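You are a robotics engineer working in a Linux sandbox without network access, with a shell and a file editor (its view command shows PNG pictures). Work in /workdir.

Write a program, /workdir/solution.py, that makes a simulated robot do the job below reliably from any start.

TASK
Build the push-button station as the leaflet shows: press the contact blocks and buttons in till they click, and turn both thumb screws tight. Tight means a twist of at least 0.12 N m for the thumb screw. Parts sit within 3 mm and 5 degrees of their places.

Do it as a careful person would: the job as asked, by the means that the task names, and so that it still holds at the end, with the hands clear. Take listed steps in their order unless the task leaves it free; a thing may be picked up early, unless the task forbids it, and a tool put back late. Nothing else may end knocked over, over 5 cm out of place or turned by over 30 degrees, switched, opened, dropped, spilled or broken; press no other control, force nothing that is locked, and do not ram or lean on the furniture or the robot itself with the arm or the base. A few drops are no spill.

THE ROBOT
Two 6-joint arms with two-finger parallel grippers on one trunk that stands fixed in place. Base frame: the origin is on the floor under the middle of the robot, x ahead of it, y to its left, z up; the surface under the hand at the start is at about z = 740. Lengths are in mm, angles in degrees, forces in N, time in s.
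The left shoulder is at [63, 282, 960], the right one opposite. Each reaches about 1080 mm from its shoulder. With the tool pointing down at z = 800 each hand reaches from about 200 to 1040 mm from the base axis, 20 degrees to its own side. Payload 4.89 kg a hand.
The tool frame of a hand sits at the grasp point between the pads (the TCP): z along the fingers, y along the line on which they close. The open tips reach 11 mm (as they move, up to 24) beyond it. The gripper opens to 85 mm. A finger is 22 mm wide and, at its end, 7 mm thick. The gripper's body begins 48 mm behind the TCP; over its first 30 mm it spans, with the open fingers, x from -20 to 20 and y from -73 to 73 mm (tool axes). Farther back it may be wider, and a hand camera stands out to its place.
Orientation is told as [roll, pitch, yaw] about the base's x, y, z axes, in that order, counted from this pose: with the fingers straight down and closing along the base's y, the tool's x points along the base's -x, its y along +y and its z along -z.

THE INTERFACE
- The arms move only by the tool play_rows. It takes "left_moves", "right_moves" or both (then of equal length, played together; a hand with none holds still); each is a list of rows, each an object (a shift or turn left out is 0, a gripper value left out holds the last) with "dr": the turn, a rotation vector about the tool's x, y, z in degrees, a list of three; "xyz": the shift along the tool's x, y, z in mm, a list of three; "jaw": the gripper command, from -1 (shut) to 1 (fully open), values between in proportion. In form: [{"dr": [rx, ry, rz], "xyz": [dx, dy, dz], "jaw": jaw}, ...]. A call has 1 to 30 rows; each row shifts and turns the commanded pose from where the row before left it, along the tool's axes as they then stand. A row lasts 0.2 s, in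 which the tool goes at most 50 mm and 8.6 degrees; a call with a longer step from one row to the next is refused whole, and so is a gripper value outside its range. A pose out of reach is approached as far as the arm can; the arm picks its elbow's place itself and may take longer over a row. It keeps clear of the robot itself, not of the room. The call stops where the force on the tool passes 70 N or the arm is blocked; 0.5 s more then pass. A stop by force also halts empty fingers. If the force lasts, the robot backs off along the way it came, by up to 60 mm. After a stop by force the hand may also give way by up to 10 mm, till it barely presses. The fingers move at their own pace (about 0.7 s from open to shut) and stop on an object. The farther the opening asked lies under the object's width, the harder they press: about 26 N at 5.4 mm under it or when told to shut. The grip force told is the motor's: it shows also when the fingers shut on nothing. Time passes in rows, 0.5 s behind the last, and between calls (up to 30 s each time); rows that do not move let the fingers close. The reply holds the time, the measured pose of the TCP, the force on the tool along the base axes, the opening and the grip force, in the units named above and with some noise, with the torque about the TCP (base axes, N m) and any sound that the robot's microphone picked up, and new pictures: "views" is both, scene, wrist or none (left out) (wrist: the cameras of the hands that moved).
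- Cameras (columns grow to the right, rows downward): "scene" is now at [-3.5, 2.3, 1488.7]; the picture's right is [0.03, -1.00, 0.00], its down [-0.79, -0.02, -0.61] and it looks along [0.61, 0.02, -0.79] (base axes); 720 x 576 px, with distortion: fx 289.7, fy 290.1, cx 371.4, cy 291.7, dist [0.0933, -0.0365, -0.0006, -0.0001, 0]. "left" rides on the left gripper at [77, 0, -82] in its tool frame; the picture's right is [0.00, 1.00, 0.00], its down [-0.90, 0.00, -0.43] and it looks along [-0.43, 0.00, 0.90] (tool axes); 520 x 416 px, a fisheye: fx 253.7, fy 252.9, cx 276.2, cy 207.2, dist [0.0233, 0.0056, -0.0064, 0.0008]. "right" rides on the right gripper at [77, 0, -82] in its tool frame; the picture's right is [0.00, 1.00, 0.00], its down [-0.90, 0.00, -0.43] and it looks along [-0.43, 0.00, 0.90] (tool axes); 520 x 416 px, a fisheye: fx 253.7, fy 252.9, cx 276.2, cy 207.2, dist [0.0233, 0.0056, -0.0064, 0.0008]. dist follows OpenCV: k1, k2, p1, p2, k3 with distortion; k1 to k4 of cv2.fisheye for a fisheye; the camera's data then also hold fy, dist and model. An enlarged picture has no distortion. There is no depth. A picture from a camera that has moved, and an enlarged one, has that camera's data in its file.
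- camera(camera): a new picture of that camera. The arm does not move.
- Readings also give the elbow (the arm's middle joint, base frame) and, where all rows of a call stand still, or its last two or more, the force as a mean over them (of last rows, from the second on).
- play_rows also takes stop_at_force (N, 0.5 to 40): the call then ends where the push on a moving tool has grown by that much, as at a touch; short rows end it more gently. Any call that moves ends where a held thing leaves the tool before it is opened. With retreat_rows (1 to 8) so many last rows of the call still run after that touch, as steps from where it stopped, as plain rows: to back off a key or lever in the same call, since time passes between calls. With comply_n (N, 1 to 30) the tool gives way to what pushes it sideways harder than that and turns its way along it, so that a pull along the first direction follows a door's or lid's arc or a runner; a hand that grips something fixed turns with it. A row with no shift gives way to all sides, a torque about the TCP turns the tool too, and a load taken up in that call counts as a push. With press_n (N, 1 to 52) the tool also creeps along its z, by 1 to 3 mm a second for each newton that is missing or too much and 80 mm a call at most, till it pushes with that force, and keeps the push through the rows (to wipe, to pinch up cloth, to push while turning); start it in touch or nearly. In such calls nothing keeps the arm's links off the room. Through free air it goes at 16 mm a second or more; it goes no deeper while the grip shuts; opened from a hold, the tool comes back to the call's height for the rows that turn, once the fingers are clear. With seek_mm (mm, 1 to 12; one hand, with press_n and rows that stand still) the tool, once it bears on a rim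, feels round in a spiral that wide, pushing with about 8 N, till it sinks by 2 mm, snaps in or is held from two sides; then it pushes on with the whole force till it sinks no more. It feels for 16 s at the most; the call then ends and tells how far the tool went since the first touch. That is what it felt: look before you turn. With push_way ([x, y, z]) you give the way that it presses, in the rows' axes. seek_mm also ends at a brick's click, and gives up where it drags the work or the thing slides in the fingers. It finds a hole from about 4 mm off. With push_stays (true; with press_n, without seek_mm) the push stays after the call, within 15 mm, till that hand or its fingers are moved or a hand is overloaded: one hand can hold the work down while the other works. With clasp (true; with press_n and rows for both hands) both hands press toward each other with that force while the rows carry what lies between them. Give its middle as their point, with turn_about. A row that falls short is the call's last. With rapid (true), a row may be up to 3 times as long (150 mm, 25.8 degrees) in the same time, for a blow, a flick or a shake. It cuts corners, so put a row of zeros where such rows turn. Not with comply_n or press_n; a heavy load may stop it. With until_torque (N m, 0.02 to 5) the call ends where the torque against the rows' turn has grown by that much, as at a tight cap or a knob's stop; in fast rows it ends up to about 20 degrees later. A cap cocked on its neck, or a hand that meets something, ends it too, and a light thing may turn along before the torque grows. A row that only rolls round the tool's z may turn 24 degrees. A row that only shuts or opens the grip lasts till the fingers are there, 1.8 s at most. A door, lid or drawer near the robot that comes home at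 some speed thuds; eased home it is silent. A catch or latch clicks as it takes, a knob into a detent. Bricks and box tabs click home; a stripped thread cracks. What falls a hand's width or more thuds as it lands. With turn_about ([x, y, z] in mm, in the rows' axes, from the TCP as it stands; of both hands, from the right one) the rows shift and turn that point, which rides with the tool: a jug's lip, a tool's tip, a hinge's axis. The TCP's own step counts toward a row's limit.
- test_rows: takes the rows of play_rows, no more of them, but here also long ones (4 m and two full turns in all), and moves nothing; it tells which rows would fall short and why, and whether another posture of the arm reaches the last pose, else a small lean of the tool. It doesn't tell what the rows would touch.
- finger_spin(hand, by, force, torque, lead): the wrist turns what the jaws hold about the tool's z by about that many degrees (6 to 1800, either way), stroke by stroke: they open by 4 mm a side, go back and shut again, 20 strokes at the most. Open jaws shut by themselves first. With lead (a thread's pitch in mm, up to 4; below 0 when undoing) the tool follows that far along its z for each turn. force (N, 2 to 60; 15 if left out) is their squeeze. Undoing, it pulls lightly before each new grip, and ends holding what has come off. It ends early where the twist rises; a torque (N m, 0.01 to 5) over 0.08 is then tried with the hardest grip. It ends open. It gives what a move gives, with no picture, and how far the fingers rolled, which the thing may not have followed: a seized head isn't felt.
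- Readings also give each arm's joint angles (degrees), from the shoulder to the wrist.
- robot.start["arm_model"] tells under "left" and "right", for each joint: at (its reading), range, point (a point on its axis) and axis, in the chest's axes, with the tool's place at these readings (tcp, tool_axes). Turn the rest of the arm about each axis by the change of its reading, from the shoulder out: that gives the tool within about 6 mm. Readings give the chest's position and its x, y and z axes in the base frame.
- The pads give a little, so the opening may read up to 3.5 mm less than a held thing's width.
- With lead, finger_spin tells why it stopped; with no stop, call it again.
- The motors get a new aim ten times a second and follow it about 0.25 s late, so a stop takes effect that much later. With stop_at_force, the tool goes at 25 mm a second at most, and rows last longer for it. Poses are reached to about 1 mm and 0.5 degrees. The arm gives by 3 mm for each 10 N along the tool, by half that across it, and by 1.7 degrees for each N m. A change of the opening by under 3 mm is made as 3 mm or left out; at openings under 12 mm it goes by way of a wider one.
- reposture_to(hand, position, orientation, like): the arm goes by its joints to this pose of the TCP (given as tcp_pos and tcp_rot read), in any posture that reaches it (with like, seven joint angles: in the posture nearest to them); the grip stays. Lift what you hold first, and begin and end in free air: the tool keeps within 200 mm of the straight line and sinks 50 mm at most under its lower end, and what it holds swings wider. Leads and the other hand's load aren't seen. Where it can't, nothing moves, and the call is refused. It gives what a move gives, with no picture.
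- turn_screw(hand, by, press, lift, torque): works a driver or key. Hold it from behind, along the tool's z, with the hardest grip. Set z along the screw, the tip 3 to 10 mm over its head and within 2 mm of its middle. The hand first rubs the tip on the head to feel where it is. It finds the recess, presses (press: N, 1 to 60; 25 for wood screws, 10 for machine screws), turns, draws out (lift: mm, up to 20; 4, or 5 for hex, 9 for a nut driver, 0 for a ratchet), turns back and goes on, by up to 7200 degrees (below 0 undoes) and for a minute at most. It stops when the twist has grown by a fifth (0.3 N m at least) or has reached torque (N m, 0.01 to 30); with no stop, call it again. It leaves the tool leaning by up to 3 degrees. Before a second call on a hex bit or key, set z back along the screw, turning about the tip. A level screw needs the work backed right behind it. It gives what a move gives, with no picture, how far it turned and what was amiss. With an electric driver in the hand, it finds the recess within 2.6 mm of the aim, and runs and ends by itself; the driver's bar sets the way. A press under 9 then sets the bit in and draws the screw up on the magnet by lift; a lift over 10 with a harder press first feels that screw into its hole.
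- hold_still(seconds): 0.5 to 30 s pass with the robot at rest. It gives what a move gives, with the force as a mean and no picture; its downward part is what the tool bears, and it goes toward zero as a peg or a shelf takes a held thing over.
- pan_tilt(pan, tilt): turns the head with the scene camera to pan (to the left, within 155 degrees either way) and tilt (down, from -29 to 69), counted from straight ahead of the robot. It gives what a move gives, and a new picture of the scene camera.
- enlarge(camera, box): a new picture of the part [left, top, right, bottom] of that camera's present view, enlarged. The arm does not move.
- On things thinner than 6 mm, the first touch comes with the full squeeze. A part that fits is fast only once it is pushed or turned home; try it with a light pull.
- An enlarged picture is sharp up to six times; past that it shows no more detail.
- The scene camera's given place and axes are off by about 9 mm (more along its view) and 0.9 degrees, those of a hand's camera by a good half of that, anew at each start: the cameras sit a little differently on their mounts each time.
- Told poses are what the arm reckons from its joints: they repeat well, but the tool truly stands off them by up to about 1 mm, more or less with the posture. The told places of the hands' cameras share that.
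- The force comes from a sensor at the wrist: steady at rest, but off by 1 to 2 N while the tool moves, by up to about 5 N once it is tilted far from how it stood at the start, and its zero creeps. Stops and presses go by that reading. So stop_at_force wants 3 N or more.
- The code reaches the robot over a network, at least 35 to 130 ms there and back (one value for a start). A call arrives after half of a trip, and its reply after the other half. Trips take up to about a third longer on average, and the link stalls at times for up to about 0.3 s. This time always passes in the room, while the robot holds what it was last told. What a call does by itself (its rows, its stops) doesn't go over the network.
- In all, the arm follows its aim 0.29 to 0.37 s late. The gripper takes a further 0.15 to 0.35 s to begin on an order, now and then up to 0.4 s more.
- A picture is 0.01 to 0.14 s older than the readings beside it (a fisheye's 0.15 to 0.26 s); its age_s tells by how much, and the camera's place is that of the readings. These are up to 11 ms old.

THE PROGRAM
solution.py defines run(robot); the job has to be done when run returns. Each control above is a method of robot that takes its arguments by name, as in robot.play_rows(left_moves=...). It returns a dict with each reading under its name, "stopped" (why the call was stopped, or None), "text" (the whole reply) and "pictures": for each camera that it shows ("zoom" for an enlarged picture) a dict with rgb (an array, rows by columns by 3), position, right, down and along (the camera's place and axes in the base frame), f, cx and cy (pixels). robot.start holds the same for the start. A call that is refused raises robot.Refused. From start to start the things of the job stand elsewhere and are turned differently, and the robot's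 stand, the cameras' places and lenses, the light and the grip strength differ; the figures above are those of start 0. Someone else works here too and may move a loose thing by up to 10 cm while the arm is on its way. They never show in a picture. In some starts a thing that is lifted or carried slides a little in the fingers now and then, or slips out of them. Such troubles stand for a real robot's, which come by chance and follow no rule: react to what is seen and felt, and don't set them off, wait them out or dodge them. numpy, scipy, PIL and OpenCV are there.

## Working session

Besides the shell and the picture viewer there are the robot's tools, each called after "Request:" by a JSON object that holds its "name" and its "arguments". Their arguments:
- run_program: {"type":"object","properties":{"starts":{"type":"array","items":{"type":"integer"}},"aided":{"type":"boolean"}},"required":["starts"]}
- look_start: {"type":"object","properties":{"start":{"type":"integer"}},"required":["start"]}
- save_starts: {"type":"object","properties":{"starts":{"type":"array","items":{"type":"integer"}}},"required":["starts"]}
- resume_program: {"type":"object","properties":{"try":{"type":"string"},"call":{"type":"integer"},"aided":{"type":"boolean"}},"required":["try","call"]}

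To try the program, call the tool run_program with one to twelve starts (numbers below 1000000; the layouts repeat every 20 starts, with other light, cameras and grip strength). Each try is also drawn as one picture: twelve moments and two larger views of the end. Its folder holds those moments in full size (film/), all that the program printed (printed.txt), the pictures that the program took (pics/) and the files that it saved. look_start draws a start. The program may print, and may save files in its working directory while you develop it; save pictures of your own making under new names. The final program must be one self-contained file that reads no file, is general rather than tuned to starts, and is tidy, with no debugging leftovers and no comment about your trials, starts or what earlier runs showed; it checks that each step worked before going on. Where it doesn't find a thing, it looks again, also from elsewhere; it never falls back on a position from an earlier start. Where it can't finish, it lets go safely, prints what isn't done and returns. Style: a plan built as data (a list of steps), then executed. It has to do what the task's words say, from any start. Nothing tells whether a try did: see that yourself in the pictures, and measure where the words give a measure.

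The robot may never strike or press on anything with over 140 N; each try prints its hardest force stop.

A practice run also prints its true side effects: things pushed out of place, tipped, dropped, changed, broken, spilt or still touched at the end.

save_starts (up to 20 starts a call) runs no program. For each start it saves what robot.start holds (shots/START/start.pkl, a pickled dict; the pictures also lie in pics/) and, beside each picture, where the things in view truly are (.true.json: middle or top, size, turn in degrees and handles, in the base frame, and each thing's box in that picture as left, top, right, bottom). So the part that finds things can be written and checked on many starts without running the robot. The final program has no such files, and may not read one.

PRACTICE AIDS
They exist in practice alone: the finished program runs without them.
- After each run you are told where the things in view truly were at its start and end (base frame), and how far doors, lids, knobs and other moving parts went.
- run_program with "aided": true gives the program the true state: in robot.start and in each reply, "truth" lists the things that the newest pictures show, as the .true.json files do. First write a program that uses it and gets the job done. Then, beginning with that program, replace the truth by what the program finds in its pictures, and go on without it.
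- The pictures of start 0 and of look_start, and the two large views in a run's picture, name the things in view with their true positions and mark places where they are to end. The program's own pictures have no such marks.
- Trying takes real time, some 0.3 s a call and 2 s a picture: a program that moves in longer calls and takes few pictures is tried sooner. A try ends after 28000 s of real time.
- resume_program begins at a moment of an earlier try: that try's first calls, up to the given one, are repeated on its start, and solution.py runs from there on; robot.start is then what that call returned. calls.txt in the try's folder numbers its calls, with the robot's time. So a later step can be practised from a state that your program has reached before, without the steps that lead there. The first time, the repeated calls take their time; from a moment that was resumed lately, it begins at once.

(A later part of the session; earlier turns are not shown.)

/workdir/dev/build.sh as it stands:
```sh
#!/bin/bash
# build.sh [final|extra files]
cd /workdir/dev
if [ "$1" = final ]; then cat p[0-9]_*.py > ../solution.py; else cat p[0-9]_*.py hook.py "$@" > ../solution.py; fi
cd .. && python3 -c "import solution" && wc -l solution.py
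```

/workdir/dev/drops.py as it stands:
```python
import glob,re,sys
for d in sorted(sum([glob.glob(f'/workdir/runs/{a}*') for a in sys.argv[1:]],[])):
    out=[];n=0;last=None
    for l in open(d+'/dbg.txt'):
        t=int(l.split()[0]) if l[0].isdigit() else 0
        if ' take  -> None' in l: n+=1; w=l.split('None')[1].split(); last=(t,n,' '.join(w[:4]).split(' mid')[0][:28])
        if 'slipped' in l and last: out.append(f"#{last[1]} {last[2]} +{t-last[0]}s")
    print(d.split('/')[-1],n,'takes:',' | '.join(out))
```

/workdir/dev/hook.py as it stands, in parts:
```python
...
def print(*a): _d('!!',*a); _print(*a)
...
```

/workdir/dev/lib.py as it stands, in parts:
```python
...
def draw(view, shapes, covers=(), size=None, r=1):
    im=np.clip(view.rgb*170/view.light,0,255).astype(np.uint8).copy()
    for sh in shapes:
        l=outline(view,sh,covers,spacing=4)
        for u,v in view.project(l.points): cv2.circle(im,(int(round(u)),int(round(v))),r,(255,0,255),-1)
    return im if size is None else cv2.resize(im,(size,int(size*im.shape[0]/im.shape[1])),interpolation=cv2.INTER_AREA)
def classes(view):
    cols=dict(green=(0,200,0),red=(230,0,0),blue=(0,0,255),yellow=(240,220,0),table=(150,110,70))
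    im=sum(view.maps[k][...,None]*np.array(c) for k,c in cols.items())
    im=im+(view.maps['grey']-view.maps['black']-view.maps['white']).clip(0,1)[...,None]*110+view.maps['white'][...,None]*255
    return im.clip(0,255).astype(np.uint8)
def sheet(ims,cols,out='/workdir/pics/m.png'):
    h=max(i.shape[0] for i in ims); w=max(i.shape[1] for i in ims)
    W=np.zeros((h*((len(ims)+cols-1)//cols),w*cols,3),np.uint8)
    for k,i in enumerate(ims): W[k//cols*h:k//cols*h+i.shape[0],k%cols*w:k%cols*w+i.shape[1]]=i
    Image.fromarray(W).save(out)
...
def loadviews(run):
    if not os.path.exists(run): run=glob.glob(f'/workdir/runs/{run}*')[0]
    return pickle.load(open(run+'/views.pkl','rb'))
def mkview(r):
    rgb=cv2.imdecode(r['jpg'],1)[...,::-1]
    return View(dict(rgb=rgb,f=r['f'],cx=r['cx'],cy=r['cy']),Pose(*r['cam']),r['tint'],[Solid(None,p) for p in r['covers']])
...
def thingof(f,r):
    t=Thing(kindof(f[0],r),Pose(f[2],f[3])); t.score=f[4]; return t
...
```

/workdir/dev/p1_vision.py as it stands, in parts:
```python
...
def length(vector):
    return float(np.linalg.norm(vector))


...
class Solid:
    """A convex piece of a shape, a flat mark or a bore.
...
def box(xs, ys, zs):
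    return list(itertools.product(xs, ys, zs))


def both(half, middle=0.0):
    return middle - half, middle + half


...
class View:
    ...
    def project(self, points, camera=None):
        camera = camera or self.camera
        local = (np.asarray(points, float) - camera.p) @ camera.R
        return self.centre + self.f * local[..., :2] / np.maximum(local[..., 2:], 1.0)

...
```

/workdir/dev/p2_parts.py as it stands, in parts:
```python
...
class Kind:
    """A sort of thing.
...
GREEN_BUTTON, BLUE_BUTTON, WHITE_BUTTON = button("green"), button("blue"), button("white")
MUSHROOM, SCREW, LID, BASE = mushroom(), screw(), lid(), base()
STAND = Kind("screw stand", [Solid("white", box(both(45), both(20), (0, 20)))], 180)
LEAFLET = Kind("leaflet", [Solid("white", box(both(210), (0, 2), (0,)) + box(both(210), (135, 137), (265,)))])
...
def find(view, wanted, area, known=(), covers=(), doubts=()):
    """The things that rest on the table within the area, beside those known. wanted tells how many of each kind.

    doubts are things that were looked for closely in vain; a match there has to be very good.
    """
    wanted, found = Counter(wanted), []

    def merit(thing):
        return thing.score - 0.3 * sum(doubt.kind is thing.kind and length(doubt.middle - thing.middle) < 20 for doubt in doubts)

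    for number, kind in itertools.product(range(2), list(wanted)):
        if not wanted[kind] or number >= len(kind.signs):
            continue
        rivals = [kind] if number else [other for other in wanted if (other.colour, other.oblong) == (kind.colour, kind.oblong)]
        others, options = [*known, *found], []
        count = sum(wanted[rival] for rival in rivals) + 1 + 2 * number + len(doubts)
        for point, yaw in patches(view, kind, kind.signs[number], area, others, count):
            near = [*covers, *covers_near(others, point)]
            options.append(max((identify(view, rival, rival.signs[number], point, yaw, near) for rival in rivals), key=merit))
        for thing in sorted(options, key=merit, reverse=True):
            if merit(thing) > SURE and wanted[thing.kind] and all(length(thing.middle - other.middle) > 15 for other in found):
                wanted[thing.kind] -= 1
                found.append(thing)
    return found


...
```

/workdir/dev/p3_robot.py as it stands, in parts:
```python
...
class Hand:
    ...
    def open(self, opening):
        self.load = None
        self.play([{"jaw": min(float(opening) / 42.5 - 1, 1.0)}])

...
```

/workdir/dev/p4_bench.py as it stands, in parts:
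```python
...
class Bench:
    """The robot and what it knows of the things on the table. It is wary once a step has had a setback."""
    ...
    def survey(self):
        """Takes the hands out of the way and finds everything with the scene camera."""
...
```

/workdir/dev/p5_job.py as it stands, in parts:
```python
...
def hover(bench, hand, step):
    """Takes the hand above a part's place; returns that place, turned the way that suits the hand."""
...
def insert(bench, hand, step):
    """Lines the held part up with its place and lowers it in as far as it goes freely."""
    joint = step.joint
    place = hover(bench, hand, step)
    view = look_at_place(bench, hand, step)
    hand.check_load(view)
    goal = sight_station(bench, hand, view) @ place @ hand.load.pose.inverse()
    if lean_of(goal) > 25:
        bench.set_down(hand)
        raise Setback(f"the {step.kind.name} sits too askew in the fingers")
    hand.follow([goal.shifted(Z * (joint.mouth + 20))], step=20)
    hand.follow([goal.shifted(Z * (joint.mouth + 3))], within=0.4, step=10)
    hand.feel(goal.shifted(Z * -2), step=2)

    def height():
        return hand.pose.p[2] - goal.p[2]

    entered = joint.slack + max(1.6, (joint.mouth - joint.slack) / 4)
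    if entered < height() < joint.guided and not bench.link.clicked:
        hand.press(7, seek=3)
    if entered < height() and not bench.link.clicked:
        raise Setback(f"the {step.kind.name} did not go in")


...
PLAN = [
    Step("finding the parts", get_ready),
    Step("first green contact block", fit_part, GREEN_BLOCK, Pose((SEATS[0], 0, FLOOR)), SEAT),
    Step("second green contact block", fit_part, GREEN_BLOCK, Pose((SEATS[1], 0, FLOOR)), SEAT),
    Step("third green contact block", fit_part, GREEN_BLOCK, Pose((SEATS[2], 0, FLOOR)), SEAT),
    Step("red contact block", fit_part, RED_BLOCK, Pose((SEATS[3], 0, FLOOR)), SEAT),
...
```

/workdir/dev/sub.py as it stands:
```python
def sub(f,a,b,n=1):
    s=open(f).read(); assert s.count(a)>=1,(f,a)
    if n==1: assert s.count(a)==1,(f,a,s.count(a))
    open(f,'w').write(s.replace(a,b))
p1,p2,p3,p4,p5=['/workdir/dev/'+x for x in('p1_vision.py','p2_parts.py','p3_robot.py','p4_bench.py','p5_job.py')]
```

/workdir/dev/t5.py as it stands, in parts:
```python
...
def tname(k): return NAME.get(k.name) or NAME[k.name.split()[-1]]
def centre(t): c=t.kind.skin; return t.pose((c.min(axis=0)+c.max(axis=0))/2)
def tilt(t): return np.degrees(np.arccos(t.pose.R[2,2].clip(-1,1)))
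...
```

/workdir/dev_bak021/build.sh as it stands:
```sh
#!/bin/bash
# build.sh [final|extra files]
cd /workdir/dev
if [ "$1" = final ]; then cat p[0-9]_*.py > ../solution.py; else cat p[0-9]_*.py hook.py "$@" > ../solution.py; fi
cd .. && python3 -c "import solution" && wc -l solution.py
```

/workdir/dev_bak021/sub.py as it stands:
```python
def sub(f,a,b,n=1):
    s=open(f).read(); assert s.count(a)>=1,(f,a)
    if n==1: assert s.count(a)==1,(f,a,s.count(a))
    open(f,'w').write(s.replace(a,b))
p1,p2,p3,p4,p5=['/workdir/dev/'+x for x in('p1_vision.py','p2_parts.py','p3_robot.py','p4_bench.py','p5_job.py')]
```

```bash
cd /workdir; cat dev/t5.py | head -60; cat dev/show.py; cat dev/x_short.py dev/x_att.py; python3 - <<'E'
import pickle
V=pickle.load(open('runs/021_start5/views.pkl','rb'))
print([(r['n'],r['who']) for r in V if r['who'] in('survey','correct')])
r=[r for r in V if r['who']=='survey'][3]
print(len(r['truth']), [t['name'] for t in r['truth']])
print(r['truth'][0])
E
```

```text
# offline: locate triples against the truth.  t5.py run-globs...
import sys,re; exec(open('/workdir/dev/lib.py').read())
NAME={'block':'contact block','screw':'thumb screw','lid':'station lid','mushroom button':'mushroom button','button':'push button'}
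def tname(k): return NAME.get(k.name) or NAME[k.name.split()[-1]]
def centre(t): c=t.kind.skin; return t.pose((c.min(axis=0)+c.max(axis=0))/2)
def tilt(t): return np.degrees(np.arccos(t.pose.R[2,2].clip(-1,1)))
def cases(d):
    V=loadviews(d); seen=set()
    for l in open(d+'/dbg.txt'):
        m=re.match(r'\d+ v(\d+) locate +\w+ (.*?) (\[.*?\]) ([\d.]+) ',l)
        if not m: continue
        n,kind,pt,rad=int(m[1]),KINDS[m[2]],np.array(eval(m[3])),float(m[4]); r=V[n]
        known=[thingof(f,r) for f in r['things']]
        taken=[centre(t) for t in known if t.kind is kind]
        st=next(t for t in known if t.kind.name=='station')
        fit_=[s for s in PLAN if s.kind][:r['fitted']]; taken+=[centre(Thing(s.kind,st.pose@s.place)) for s in fit_]
        taken+=[centre(t) for t in known if t.kind.name!='station' and t.kind.grips and tname(t.kind)==tname(kind)]
        T=[u for u in r['truth'] if u['name']==tname(kind) and length((u['centre']-pt)[:2])<rad-10 and all(length(u['centre']-c)>14 for c in taken)]
        key=(kind.name,rad>100,tuple(T[0]['centre'])) if T else (kind.name,r['fitted'],tuple(pt.round(-2)))
        if key in seen or (not T and 'e' not in os.environ.get('O','')): continue
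        seen.add(key); yield n,V,kind,pt,rad,known,T
if __name__=='__main__':
  for d in sorted(sum([glob.glob(f'/workdir/runs/{a}') for a in sys.argv[1:]],[])):
    for n,V,kind,pt,rad,known,T in cases(d):
        views=[mkview(V[k]) for k in(n-2,n-1,n)]; t0=time.time()
        f=find_anyhow(views,kind,pt,rad,known)
        u=T[0] if T else None
        ok=(f is None) if u is None else (f is not None and length(centre(f)-u['centre'])<3.5 and abs(tilt(f)-u['tilt'])<8)
        if not ok or 'a' in os.environ.get('O',''):
            print('ok ' if ok else 'BAD',d.split('/')[-1],n,kind.name,int(rad),u and (u['centre'],u['tilt']),f and (np.round(centre(f)-(u['centre'] if u else 0),1).tolist(),round(tilt(f)),round(f.score,2)),f'{time.time()-t0:.0f}s',flush=True)
        else: print('.',end='',flush=True)
# show.py run n1,n2 [size] [c]: views with best fits
import sys; exec(open('/workdir/dev/lib.py').read())
V=loadviews(sys.argv[1]); ns=[int(x) for x in sys.argv[2].split(',')]; size=int(sys.argv[3]) if len(sys.argv)>3 else 420
mode=sys.argv[4] if len(sys.argv)>4 else ''
ims=[]
for n in ns:
    r=V[n]; v=mkview(r); best=[]
    for f in sorted(r['fits'],key=lambda f:-f[4]):
        t=thingof(f,r)
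        if all(length(t.middle-o.middle)>15 or (o.kind.name!=t.kind.name and (o.kind.oblong or t.kind.oblong)) for o in best): best.append(t)
    print(n,r['who'],v.size,[(t.kind.name,round(t.score,2)) for t in best][:16])
    im=drawcovers(v,draw(v,[t.shape for t in best] if 'n' not in mode else []))
    cv2.putText(im,str(n),(5,25),0,0.9,(255,255,0),2)
    rs=lambda im: cv2.resize(im,(size,int(size*im.shape[0]/im.shape[1])),interpolation=cv2.INTER_AREA)
    ims.append(rs(im))
    if 'c' in mode: ims.append(rs(classes(v)))
sheet(ims,max(1,min(len(ims),1400//size)))
PLAN[:]=PLAN[:3]+PLAN[-1:]; ATTEMPTS=2
_bi2=Bench.__init__
def _b2(self,robot,parts): _bi2(self,robot,[GREEN_BLOCK]*3+[RED_BLOCK,LID,SCREW,SCREW,GREEN_BUTTON,BLUE_BUTTON,WHITE_BUTTON,MUSHROOM])
Bench.__init__=_b2
ATTEMPTS=4
[(0, 'survey'), (7, 'correct'), (8, 'survey'), (14, 'survey'), (20, 'survey'), (24, 'survey'), (32, 'survey'), (42, 'survey'), (48, 'survey'), (53, 'survey'), (59, 'survey'), (65, 'survey'), (68, 'survey'), (113, 'survey'), (158, 'survey'), (203, 'survey'), (248, 'survey'), (293, 'survey'), (338, 'survey'), (383, 'survey'), (428, 'survey'), (473, 'survey'), (518, 'survey')]
12 ['station base', 'station lid', 'contact block', 'push button', 'contact block', 'push button', 'contact block', 'push button', 'contact block', 'mushroom button', 'thumb screw', 'thumb screw']
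{'name': 'station base', 'centre': [460.0, 14.0, 762.0], 'size': [247.0, 58.0, 44.0], 'yaw': -88.0, 'tilt': 0, 'foot_top_z': [740.0, 783.0]}
```

```bash
cd /workdir; cat > dev/t6.py <<'E'
# offline: replay surveys.  t6.py globs ; prints missing / wrong things.  F=1: from scratch on first survey only
import sys,re; exec(open('/workdir/dev/lib.py').read())
exec(open('/workdir/dev/t5.py').read().split('def cases')[0].split('\n',2)[2])
class FakeHead:
    def look(s): return s.view
def replay(r,scratch=False):
    b=Bench.__new__(Bench); b.hands=[]; b.head=FakeHead(); b.head.view=mkview(r); b.doubts=[]
    steps=[s for s in PLAN if s.kind]; b.loose=Counter(s.kind for s in steps[r['fitted']:]); b.fitted=[(s.kind,s.place) for s in steps[:r['fitted']]]
    b.things=[thingof(f,r) for f in r['things']]
    b.station=next((t for t in b.things if t.kind.name=='station'),None)
    if scratch: b.things=[t for t in b.things if t.kind.name in('station','leaflet')]
    b.survey(); return b
def report(b,r):
    out=[]; miss=(Counter([STAND,LEAFLET])+b.loose)-Counter(t.kind for t in b.things)
    if miss: out.append('MISS '+str([k.name for k in miss.elements()]))
    for t in b.things:
        if t.kind.grips:
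            T=[u for u in r['truth'] if u['name']==tname(t.kind)]
            u=min(T,key=lambda u:length(centre(t)-u['centre'])) if T else None
            if u is None or length(centre(t)-u['centre'])>30: out.append(f'FALSE {t.kind.name} {np.round(t.middle)} s{t.score:.2f}')
            elif abs(tilt(t)-u['tilt'])>20: out.append(f'TILT {t.kind.name} {tilt(t):.0f} vs {u["tilt"]} s{t.score:.2f}')
    return out
if __name__=='__main__':
  for d in sorted(sum([glob.glob(f'/workdir/runs/{a}') for a in sys.argv[1:]],[])):
    V=loadviews(d); last=None; S=[r for r in V if r['who']=='survey']
    for r in (S[:1] if os.environ.get('F') else S[:int(os.environ.get('N',18))]):
        t0=time.time(); b=replay(r,True); out=report(b,r)
        sc={t.kind.name:round(t.score,2) for t in b.things if t.kind in(STAND,WHITE_BUTTON,LEAFLET)}
        if os.environ.get('F') or (out and out!=last): print(d.split('/')[-1],r['n'],r['fitted'],out,sc,'clutter',len(b.clutter),f'{time.time()-t0:.0f}s',flush=True)
        last=out
E
F=1 python3 dev/t6.py '021_*' '020_*' '019_*' 2>&1 | cut -c1-220
```

```text
Traceback (most recent call last):
  File "/workdir/dev/t6.py", line 27, in <module>
    t0=time.time(); b=replay(r,True); out=report(b,r)
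                      ~~~~~~^^^^^^^^
  File "/workdir/dev/t6.py", line 9, in replay
    b.things=[thingof(f,r) for f in r['things']]
                                    ~^^^^^^^^^^
KeyError: 'things'
```

```bash
cd /workdir; F=1 python3 dev/t6.py '021_*'  2>&1 | cut -c1-220
```

```text
021_start10 0 0 [] {'leaflet': 0.87, 'screw stand': 0.56, 'white button': 0.78} clutter 148 3s
021_start11 0 0 [] {'leaflet': 0.96, 'screw stand': 0.55, 'white button': 0.74} clutter 1760 3s
021_start12 0 0 ['FALSE lid [678.  16. 753.] s0.62', 'FALSE mushroom button [ 516. -231.  776.] s0.92'] {'leaflet': 0.83, 'screw stand': 0.48, 'white button': 0.8} clutter 2496 3s
021_start13 0 0 [] {'leaflet': 0.74, 'screw stand': 0.48, 'white button': 0.78} clutter 2688 3s
021_start15 0 0 [] {'leaflet': 0.71, 'screw stand': 0.49, 'white button': 0.67} clutter 76 3s
021_start16 0 0 [] {'leaflet': 0.45, 'screw stand': 0.55, 'white button': 0.75} clutter 1836 3s
021_start17 0 0 [] {'leaflet': 0.94, 'screw stand': 0.48, 'white button': 0.79} clutter 2056 3s
021_start4 0 0 [] {'leaflet': 0.7, 'screw stand': 0.43, 'white button': 0.73} clutter 2656 3s
021_start5 0 0 [] {'leaflet': 0.73, 'screw stand': 0.54, 'white button': 0.72} clutter 400 3s
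021_start6 0 0 [] {'leaflet': 0.94, 'screw stand': 0.49, 'white button': 0.79} clutter 416 4s
021_start8 0 0 [] {'leaflet': 0.73, 'screw stand': 0.46, 'white button': 0.7} clutter 264 4s
021_start9 0 0 [] {'leaflet': 0.86, 'screw stand': 0.47, 'white button': 0.77} clutter 3276 4s
```

```bash
cd /workdir; cat > /tmp/a.py <<'E'
import sys; sys.argv=['x']; exec(open('/workdir/dev/t6.py').read().split("if __name__")[0])
ims=[]
for d in ['021_start4','021_start8','021_start9','021_start10']:
    V=loadviews(d); r=[r for r in V if r['who']=='survey'][1]; b=replay(r,True); v=b.head.view
    st=[t for t in b.things if t.kind is STAND]
    if not st: print(d,'none'); continue
    u,w=v.project(st[0].middle).astype(int); print(d,st[0].score)
    for im in (draw(v,[]),draw(v,[st[0].shape],r=0),classes(v)):
        ims.append(cv2.resize(im[max(w-70,0):w+60,max(u-90,0):u+90],None,fx=2.2,fy=2.2,interpolation=cv2.INTER_NEAREST))
sheet(ims,3)
E
python3 /tmp/a.py
```

```text
021_start4 0.4452080590384347
021_start8 0.4657629109693296
021_start9 0.4483896912755193
021_start10 0.561010277632511
```

View /workdir/pics/m.png

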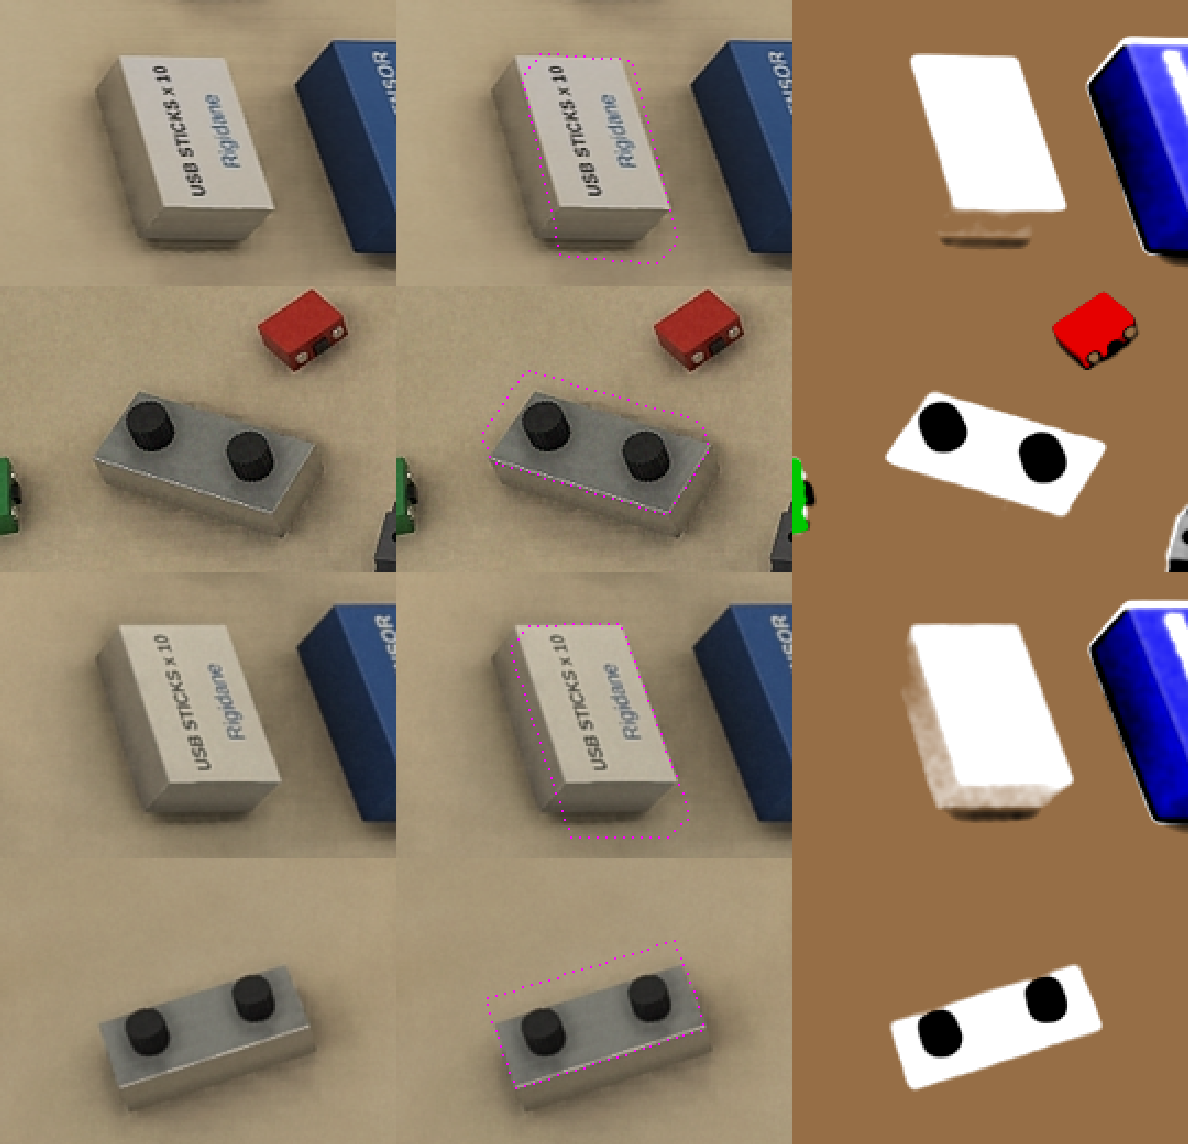

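```bash
cd /workdir; python3 - <<'E'
exec(open('dev/sub.py').read())
sub(p2,'''STAND = Kind("screw stand", [Solid("white", box(both(45), both(20), (0, 20)))], 180)''','''STAND = Kind("screw stand", [Solid("white", box(both(45), both(20), (20,))), Solid(None, box(both(45), both(20), (0, 20)))], 180)''')
E
cat > /tmp/a.py <<'E'
import sys; sys.argv=['x']; exec(open('/workdir/dev/t6.py').read().split("if __name__")[0])
ims=[]
for d in sorted(glob.glob('/workdir/runs/021_*')):
    V=loadviews(d); r=[r for r in V if r['who']=='survey'][1]; b=replay(r,True); v=b.head.view
    st=[t for t in b.things if t.kind is STAND]
    if not st: print(d,'none'); continue
    u,w=v.project(st[0].middle).astype(int); print(d,round(st[0].score,2),report(b,r),[round(t.score,2) for t in b.things if t.kind is SCREW])
    for im in (draw(v,[st[0].shape],r=0),):
        ims.append(cv2.resize(im[max(w-60,0):w+50,max(u-70,0):u+70],None,fx=2,fy=2,interpolation=cv2.INTER_NEAREST))
sheet(ims,4)
E
python3 /tmp/a.py
```

```text
/workdir/runs/021_start10 0.82 [] [0.97, 0.96]
/workdir/runs/021_start11 0.84 [] [0.99, 0.98]
/workdir/runs/021_start12 0.51 [] [0.82, 0.81]
/workdir/runs/021_start13 0.48 [] [0.79, 0.76]
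/workdir/runs/021_start15 0.95 [] [0.99, 0.99]
/workdir/runs/021_start16 0.79 [] [0.99, 0.99]
/workdir/runs/021_start17 0.86 [] [0.98, 0.98]
/workdir/runs/021_start4 0.45 [] [0.81, 0.8]
/workdir/runs/021_start5 0.82 [] [0.99, 0.99]
/workdir/runs/021_start6 0.83 [] [0.98, 0.98]
/workdir/runs/021_start8 0.86 [] [0.99, 0.99]
/workdir/runs/021_start9 0.88 [] [0.98, 0.95]
```

View /workdir/pics/m.png

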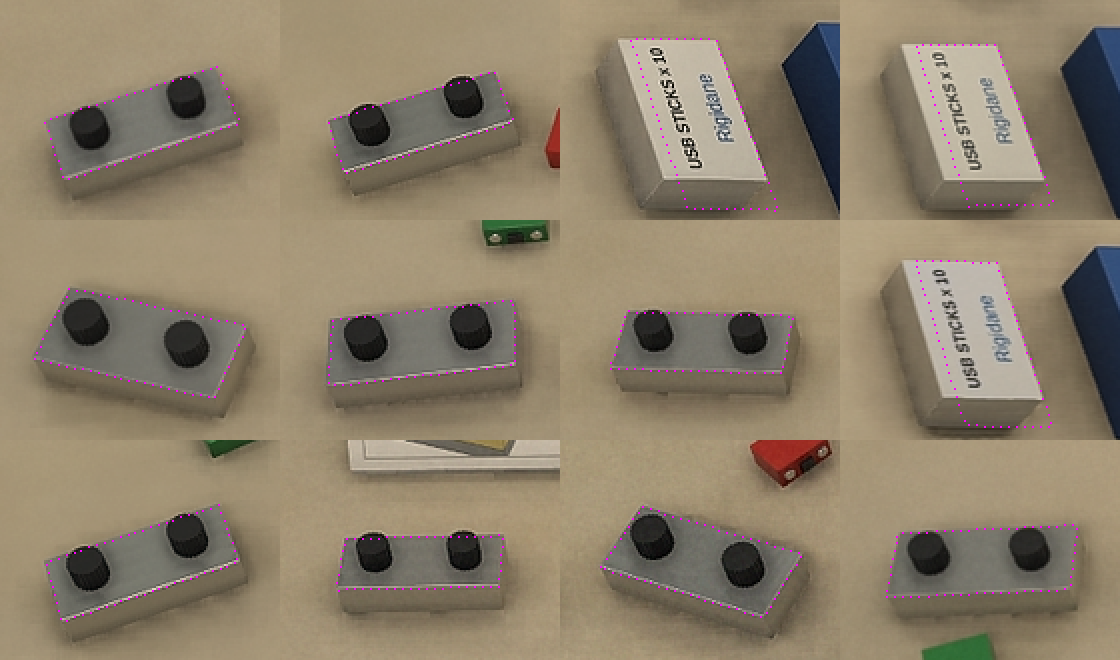

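```bash
cd /workdir; python3 - <<'E'
exec(open('dev/sub.py').read())
sub(p2,'''count = sum(wanted[rival] for rival in rivals) + 1 + 2 * number + len(doubts)''','''count = sum(wanted[rival] for rival in rivals) + 3 + len(doubts)''')
E
python3 /tmp/a.py; (timeout 550 python3 dev/t6.py '021_start4' '021_start5' '021_start6' > /tmp/o1 2>&1 & timeout 550 python3 dev/t6.py '021_start12' '021_start13' '021_start9' > /tmp/o2 2>&1; wait); cut -c1-200 /tmp/o1 /tmp/o2
```

```text
/workdir/runs/021_start10 0.82 [] [0.97, 0.96]
/workdir/runs/021_start11 0.84 [] [0.99, 0.98]
/workdir/runs/021_start12 0.85 [] [0.99, 0.99]
/workdir/runs/021_start13 0.8 [] [1.0, 0.99]
/workdir/runs/021_start15 0.95 [] [0.99, 0.99]
/workdir/runs/021_start16 0.79 [] [0.99, 0.99]
/workdir/runs/021_start17 0.86 [] [0.98, 0.98]
/workdir/runs/021_start4 0.88 [] [0.99, 0.99]
/workdir/runs/021_start5 0.82 [] [0.99, 0.99]
/workdir/runs/021_start6 0.83 [] [0.98, 0.98]
/workdir/runs/021_start8 0.86 [] [0.99, 0.99]
/workdir/runs/021_start9 0.88 [] [0.98, 0.95]
021_start6 56 6 ["MISS ['thumb screw']"] {'leaflet': 0.93, 'screw stand': 0.97, 'white button': 0.8} clutter 208 1s
021_start12 0 0 ['FALSE lid [678.  16. 753.] s0.62', 'FALSE mushroom button [ 516. -231.  776.] s0.92'] {'leaflet': 0.83, 'screw stand': 0.86, 'white button': 0.8} clutter 2496 5s
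021_start12 32 3 ['TILT red block 90 vs 0 s0.61'] {'leaflet': 0.91, 'screw stand': 0.84, 'white button': 0.8} clutter 3176 3s
021_start12 53 3 ['TILT red block 90 vs 0 s0.82'] {'leaflet': 0.91, 'screw stand': 0.84, 'white button': 0.79} clutter 3192 5s
021_start12 58 3 ['TILT red block 90 vs 0 s0.79'] {'leaflet': 0.91, 'screw stand': 0.84, 'white button': 0.79} clutter 3196 3s
021_start12 76 3 ['TILT red block 90 vs 116 s0.64'] {'leaflet': 0.91, 'screw stand': 0.51, 'white button': 0.79} clutter 4520 5s
021_start12 103 3 ['TILT red block 90 vs 0 s0.51'] {'leaflet': 0.91, 'screw stand': 0.85, 'white button': 0.79} clutter 3296 3s
021_start13 51 5 ['TILT thumb screw 0 vs 90 s0.57'] {'leaflet': 0.76, 'screw stand': 0.87, 'white button': 0.78} clutter 2900 2s
021_start13 59 5 ['TILT thumb screw 0 vs 90 s0.62'] {'leaflet': 0.76, 'screw stand': 0.86, 'white button': 0.78} clutter 2916 2s
021_start13 67 5 ["MISS ['thumb screw']"] {'leaflet': 0.76, 'screw stand': 0.87, 'white button': 0.78} clutter 2912 2s
```

```bash
cd /workdir; python3 - <<'E'
exec(open('dev/sub.py').read())
sub(p5,'''    joint = step.joint
    place = hover(bench, hand, step)
''','''    joint, bench.link.sounds = step.joint, ""
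    place = hover(bench, hand, step)
''')
E
dev/build.sh; python3 dev/drops.py 019 020 021 | tail -30
```

```text
1677 solution.py
019_start1 0 takes: 
019_start2 0 takes: 
019_start3 0 takes: 
019_start6 0 takes: 
020_start0 17 takes: 
020_start14 13 takes: 
020_start6 10 takes: #9 right lid fit58 58.1 +6s
020_start7 17 takes: #1 left green block pass32 +7s | #13 right green button fit25 +6s
021_start10 16 takes: #1 left green block pass32 +4s
021_start11 17 takes: #12 right green button fit25 +3s
021_start12 22 takes: #13 left red block pass32 +2s | #15 right red block fit14 +54s | #19 left thumb screw fit17.7 +5s | #21 left thumb screw fit17.7 +5s
021_start13 14 takes: #10 left thumb screw fit17.7 +4s | #12 left thumb screw pass17.7 +17s | #13 left thumb screw pass17.7 +5s
021_start15 15 takes: 
021_start16 15 takes: 
021_start17 15 takes: 
021_start4 15 takes: #9 left lid fit58 58.0 +3s | #15 right white button fit25 +30s
021_start5 13 takes: #6 right green block fit14 +9s | #13 right green button fit25 +3s
021_start6 12 takes: #11 left thumb screw fit17.7 +5s
021_start8 15 takes: 
021_start9 15 takes: 
```

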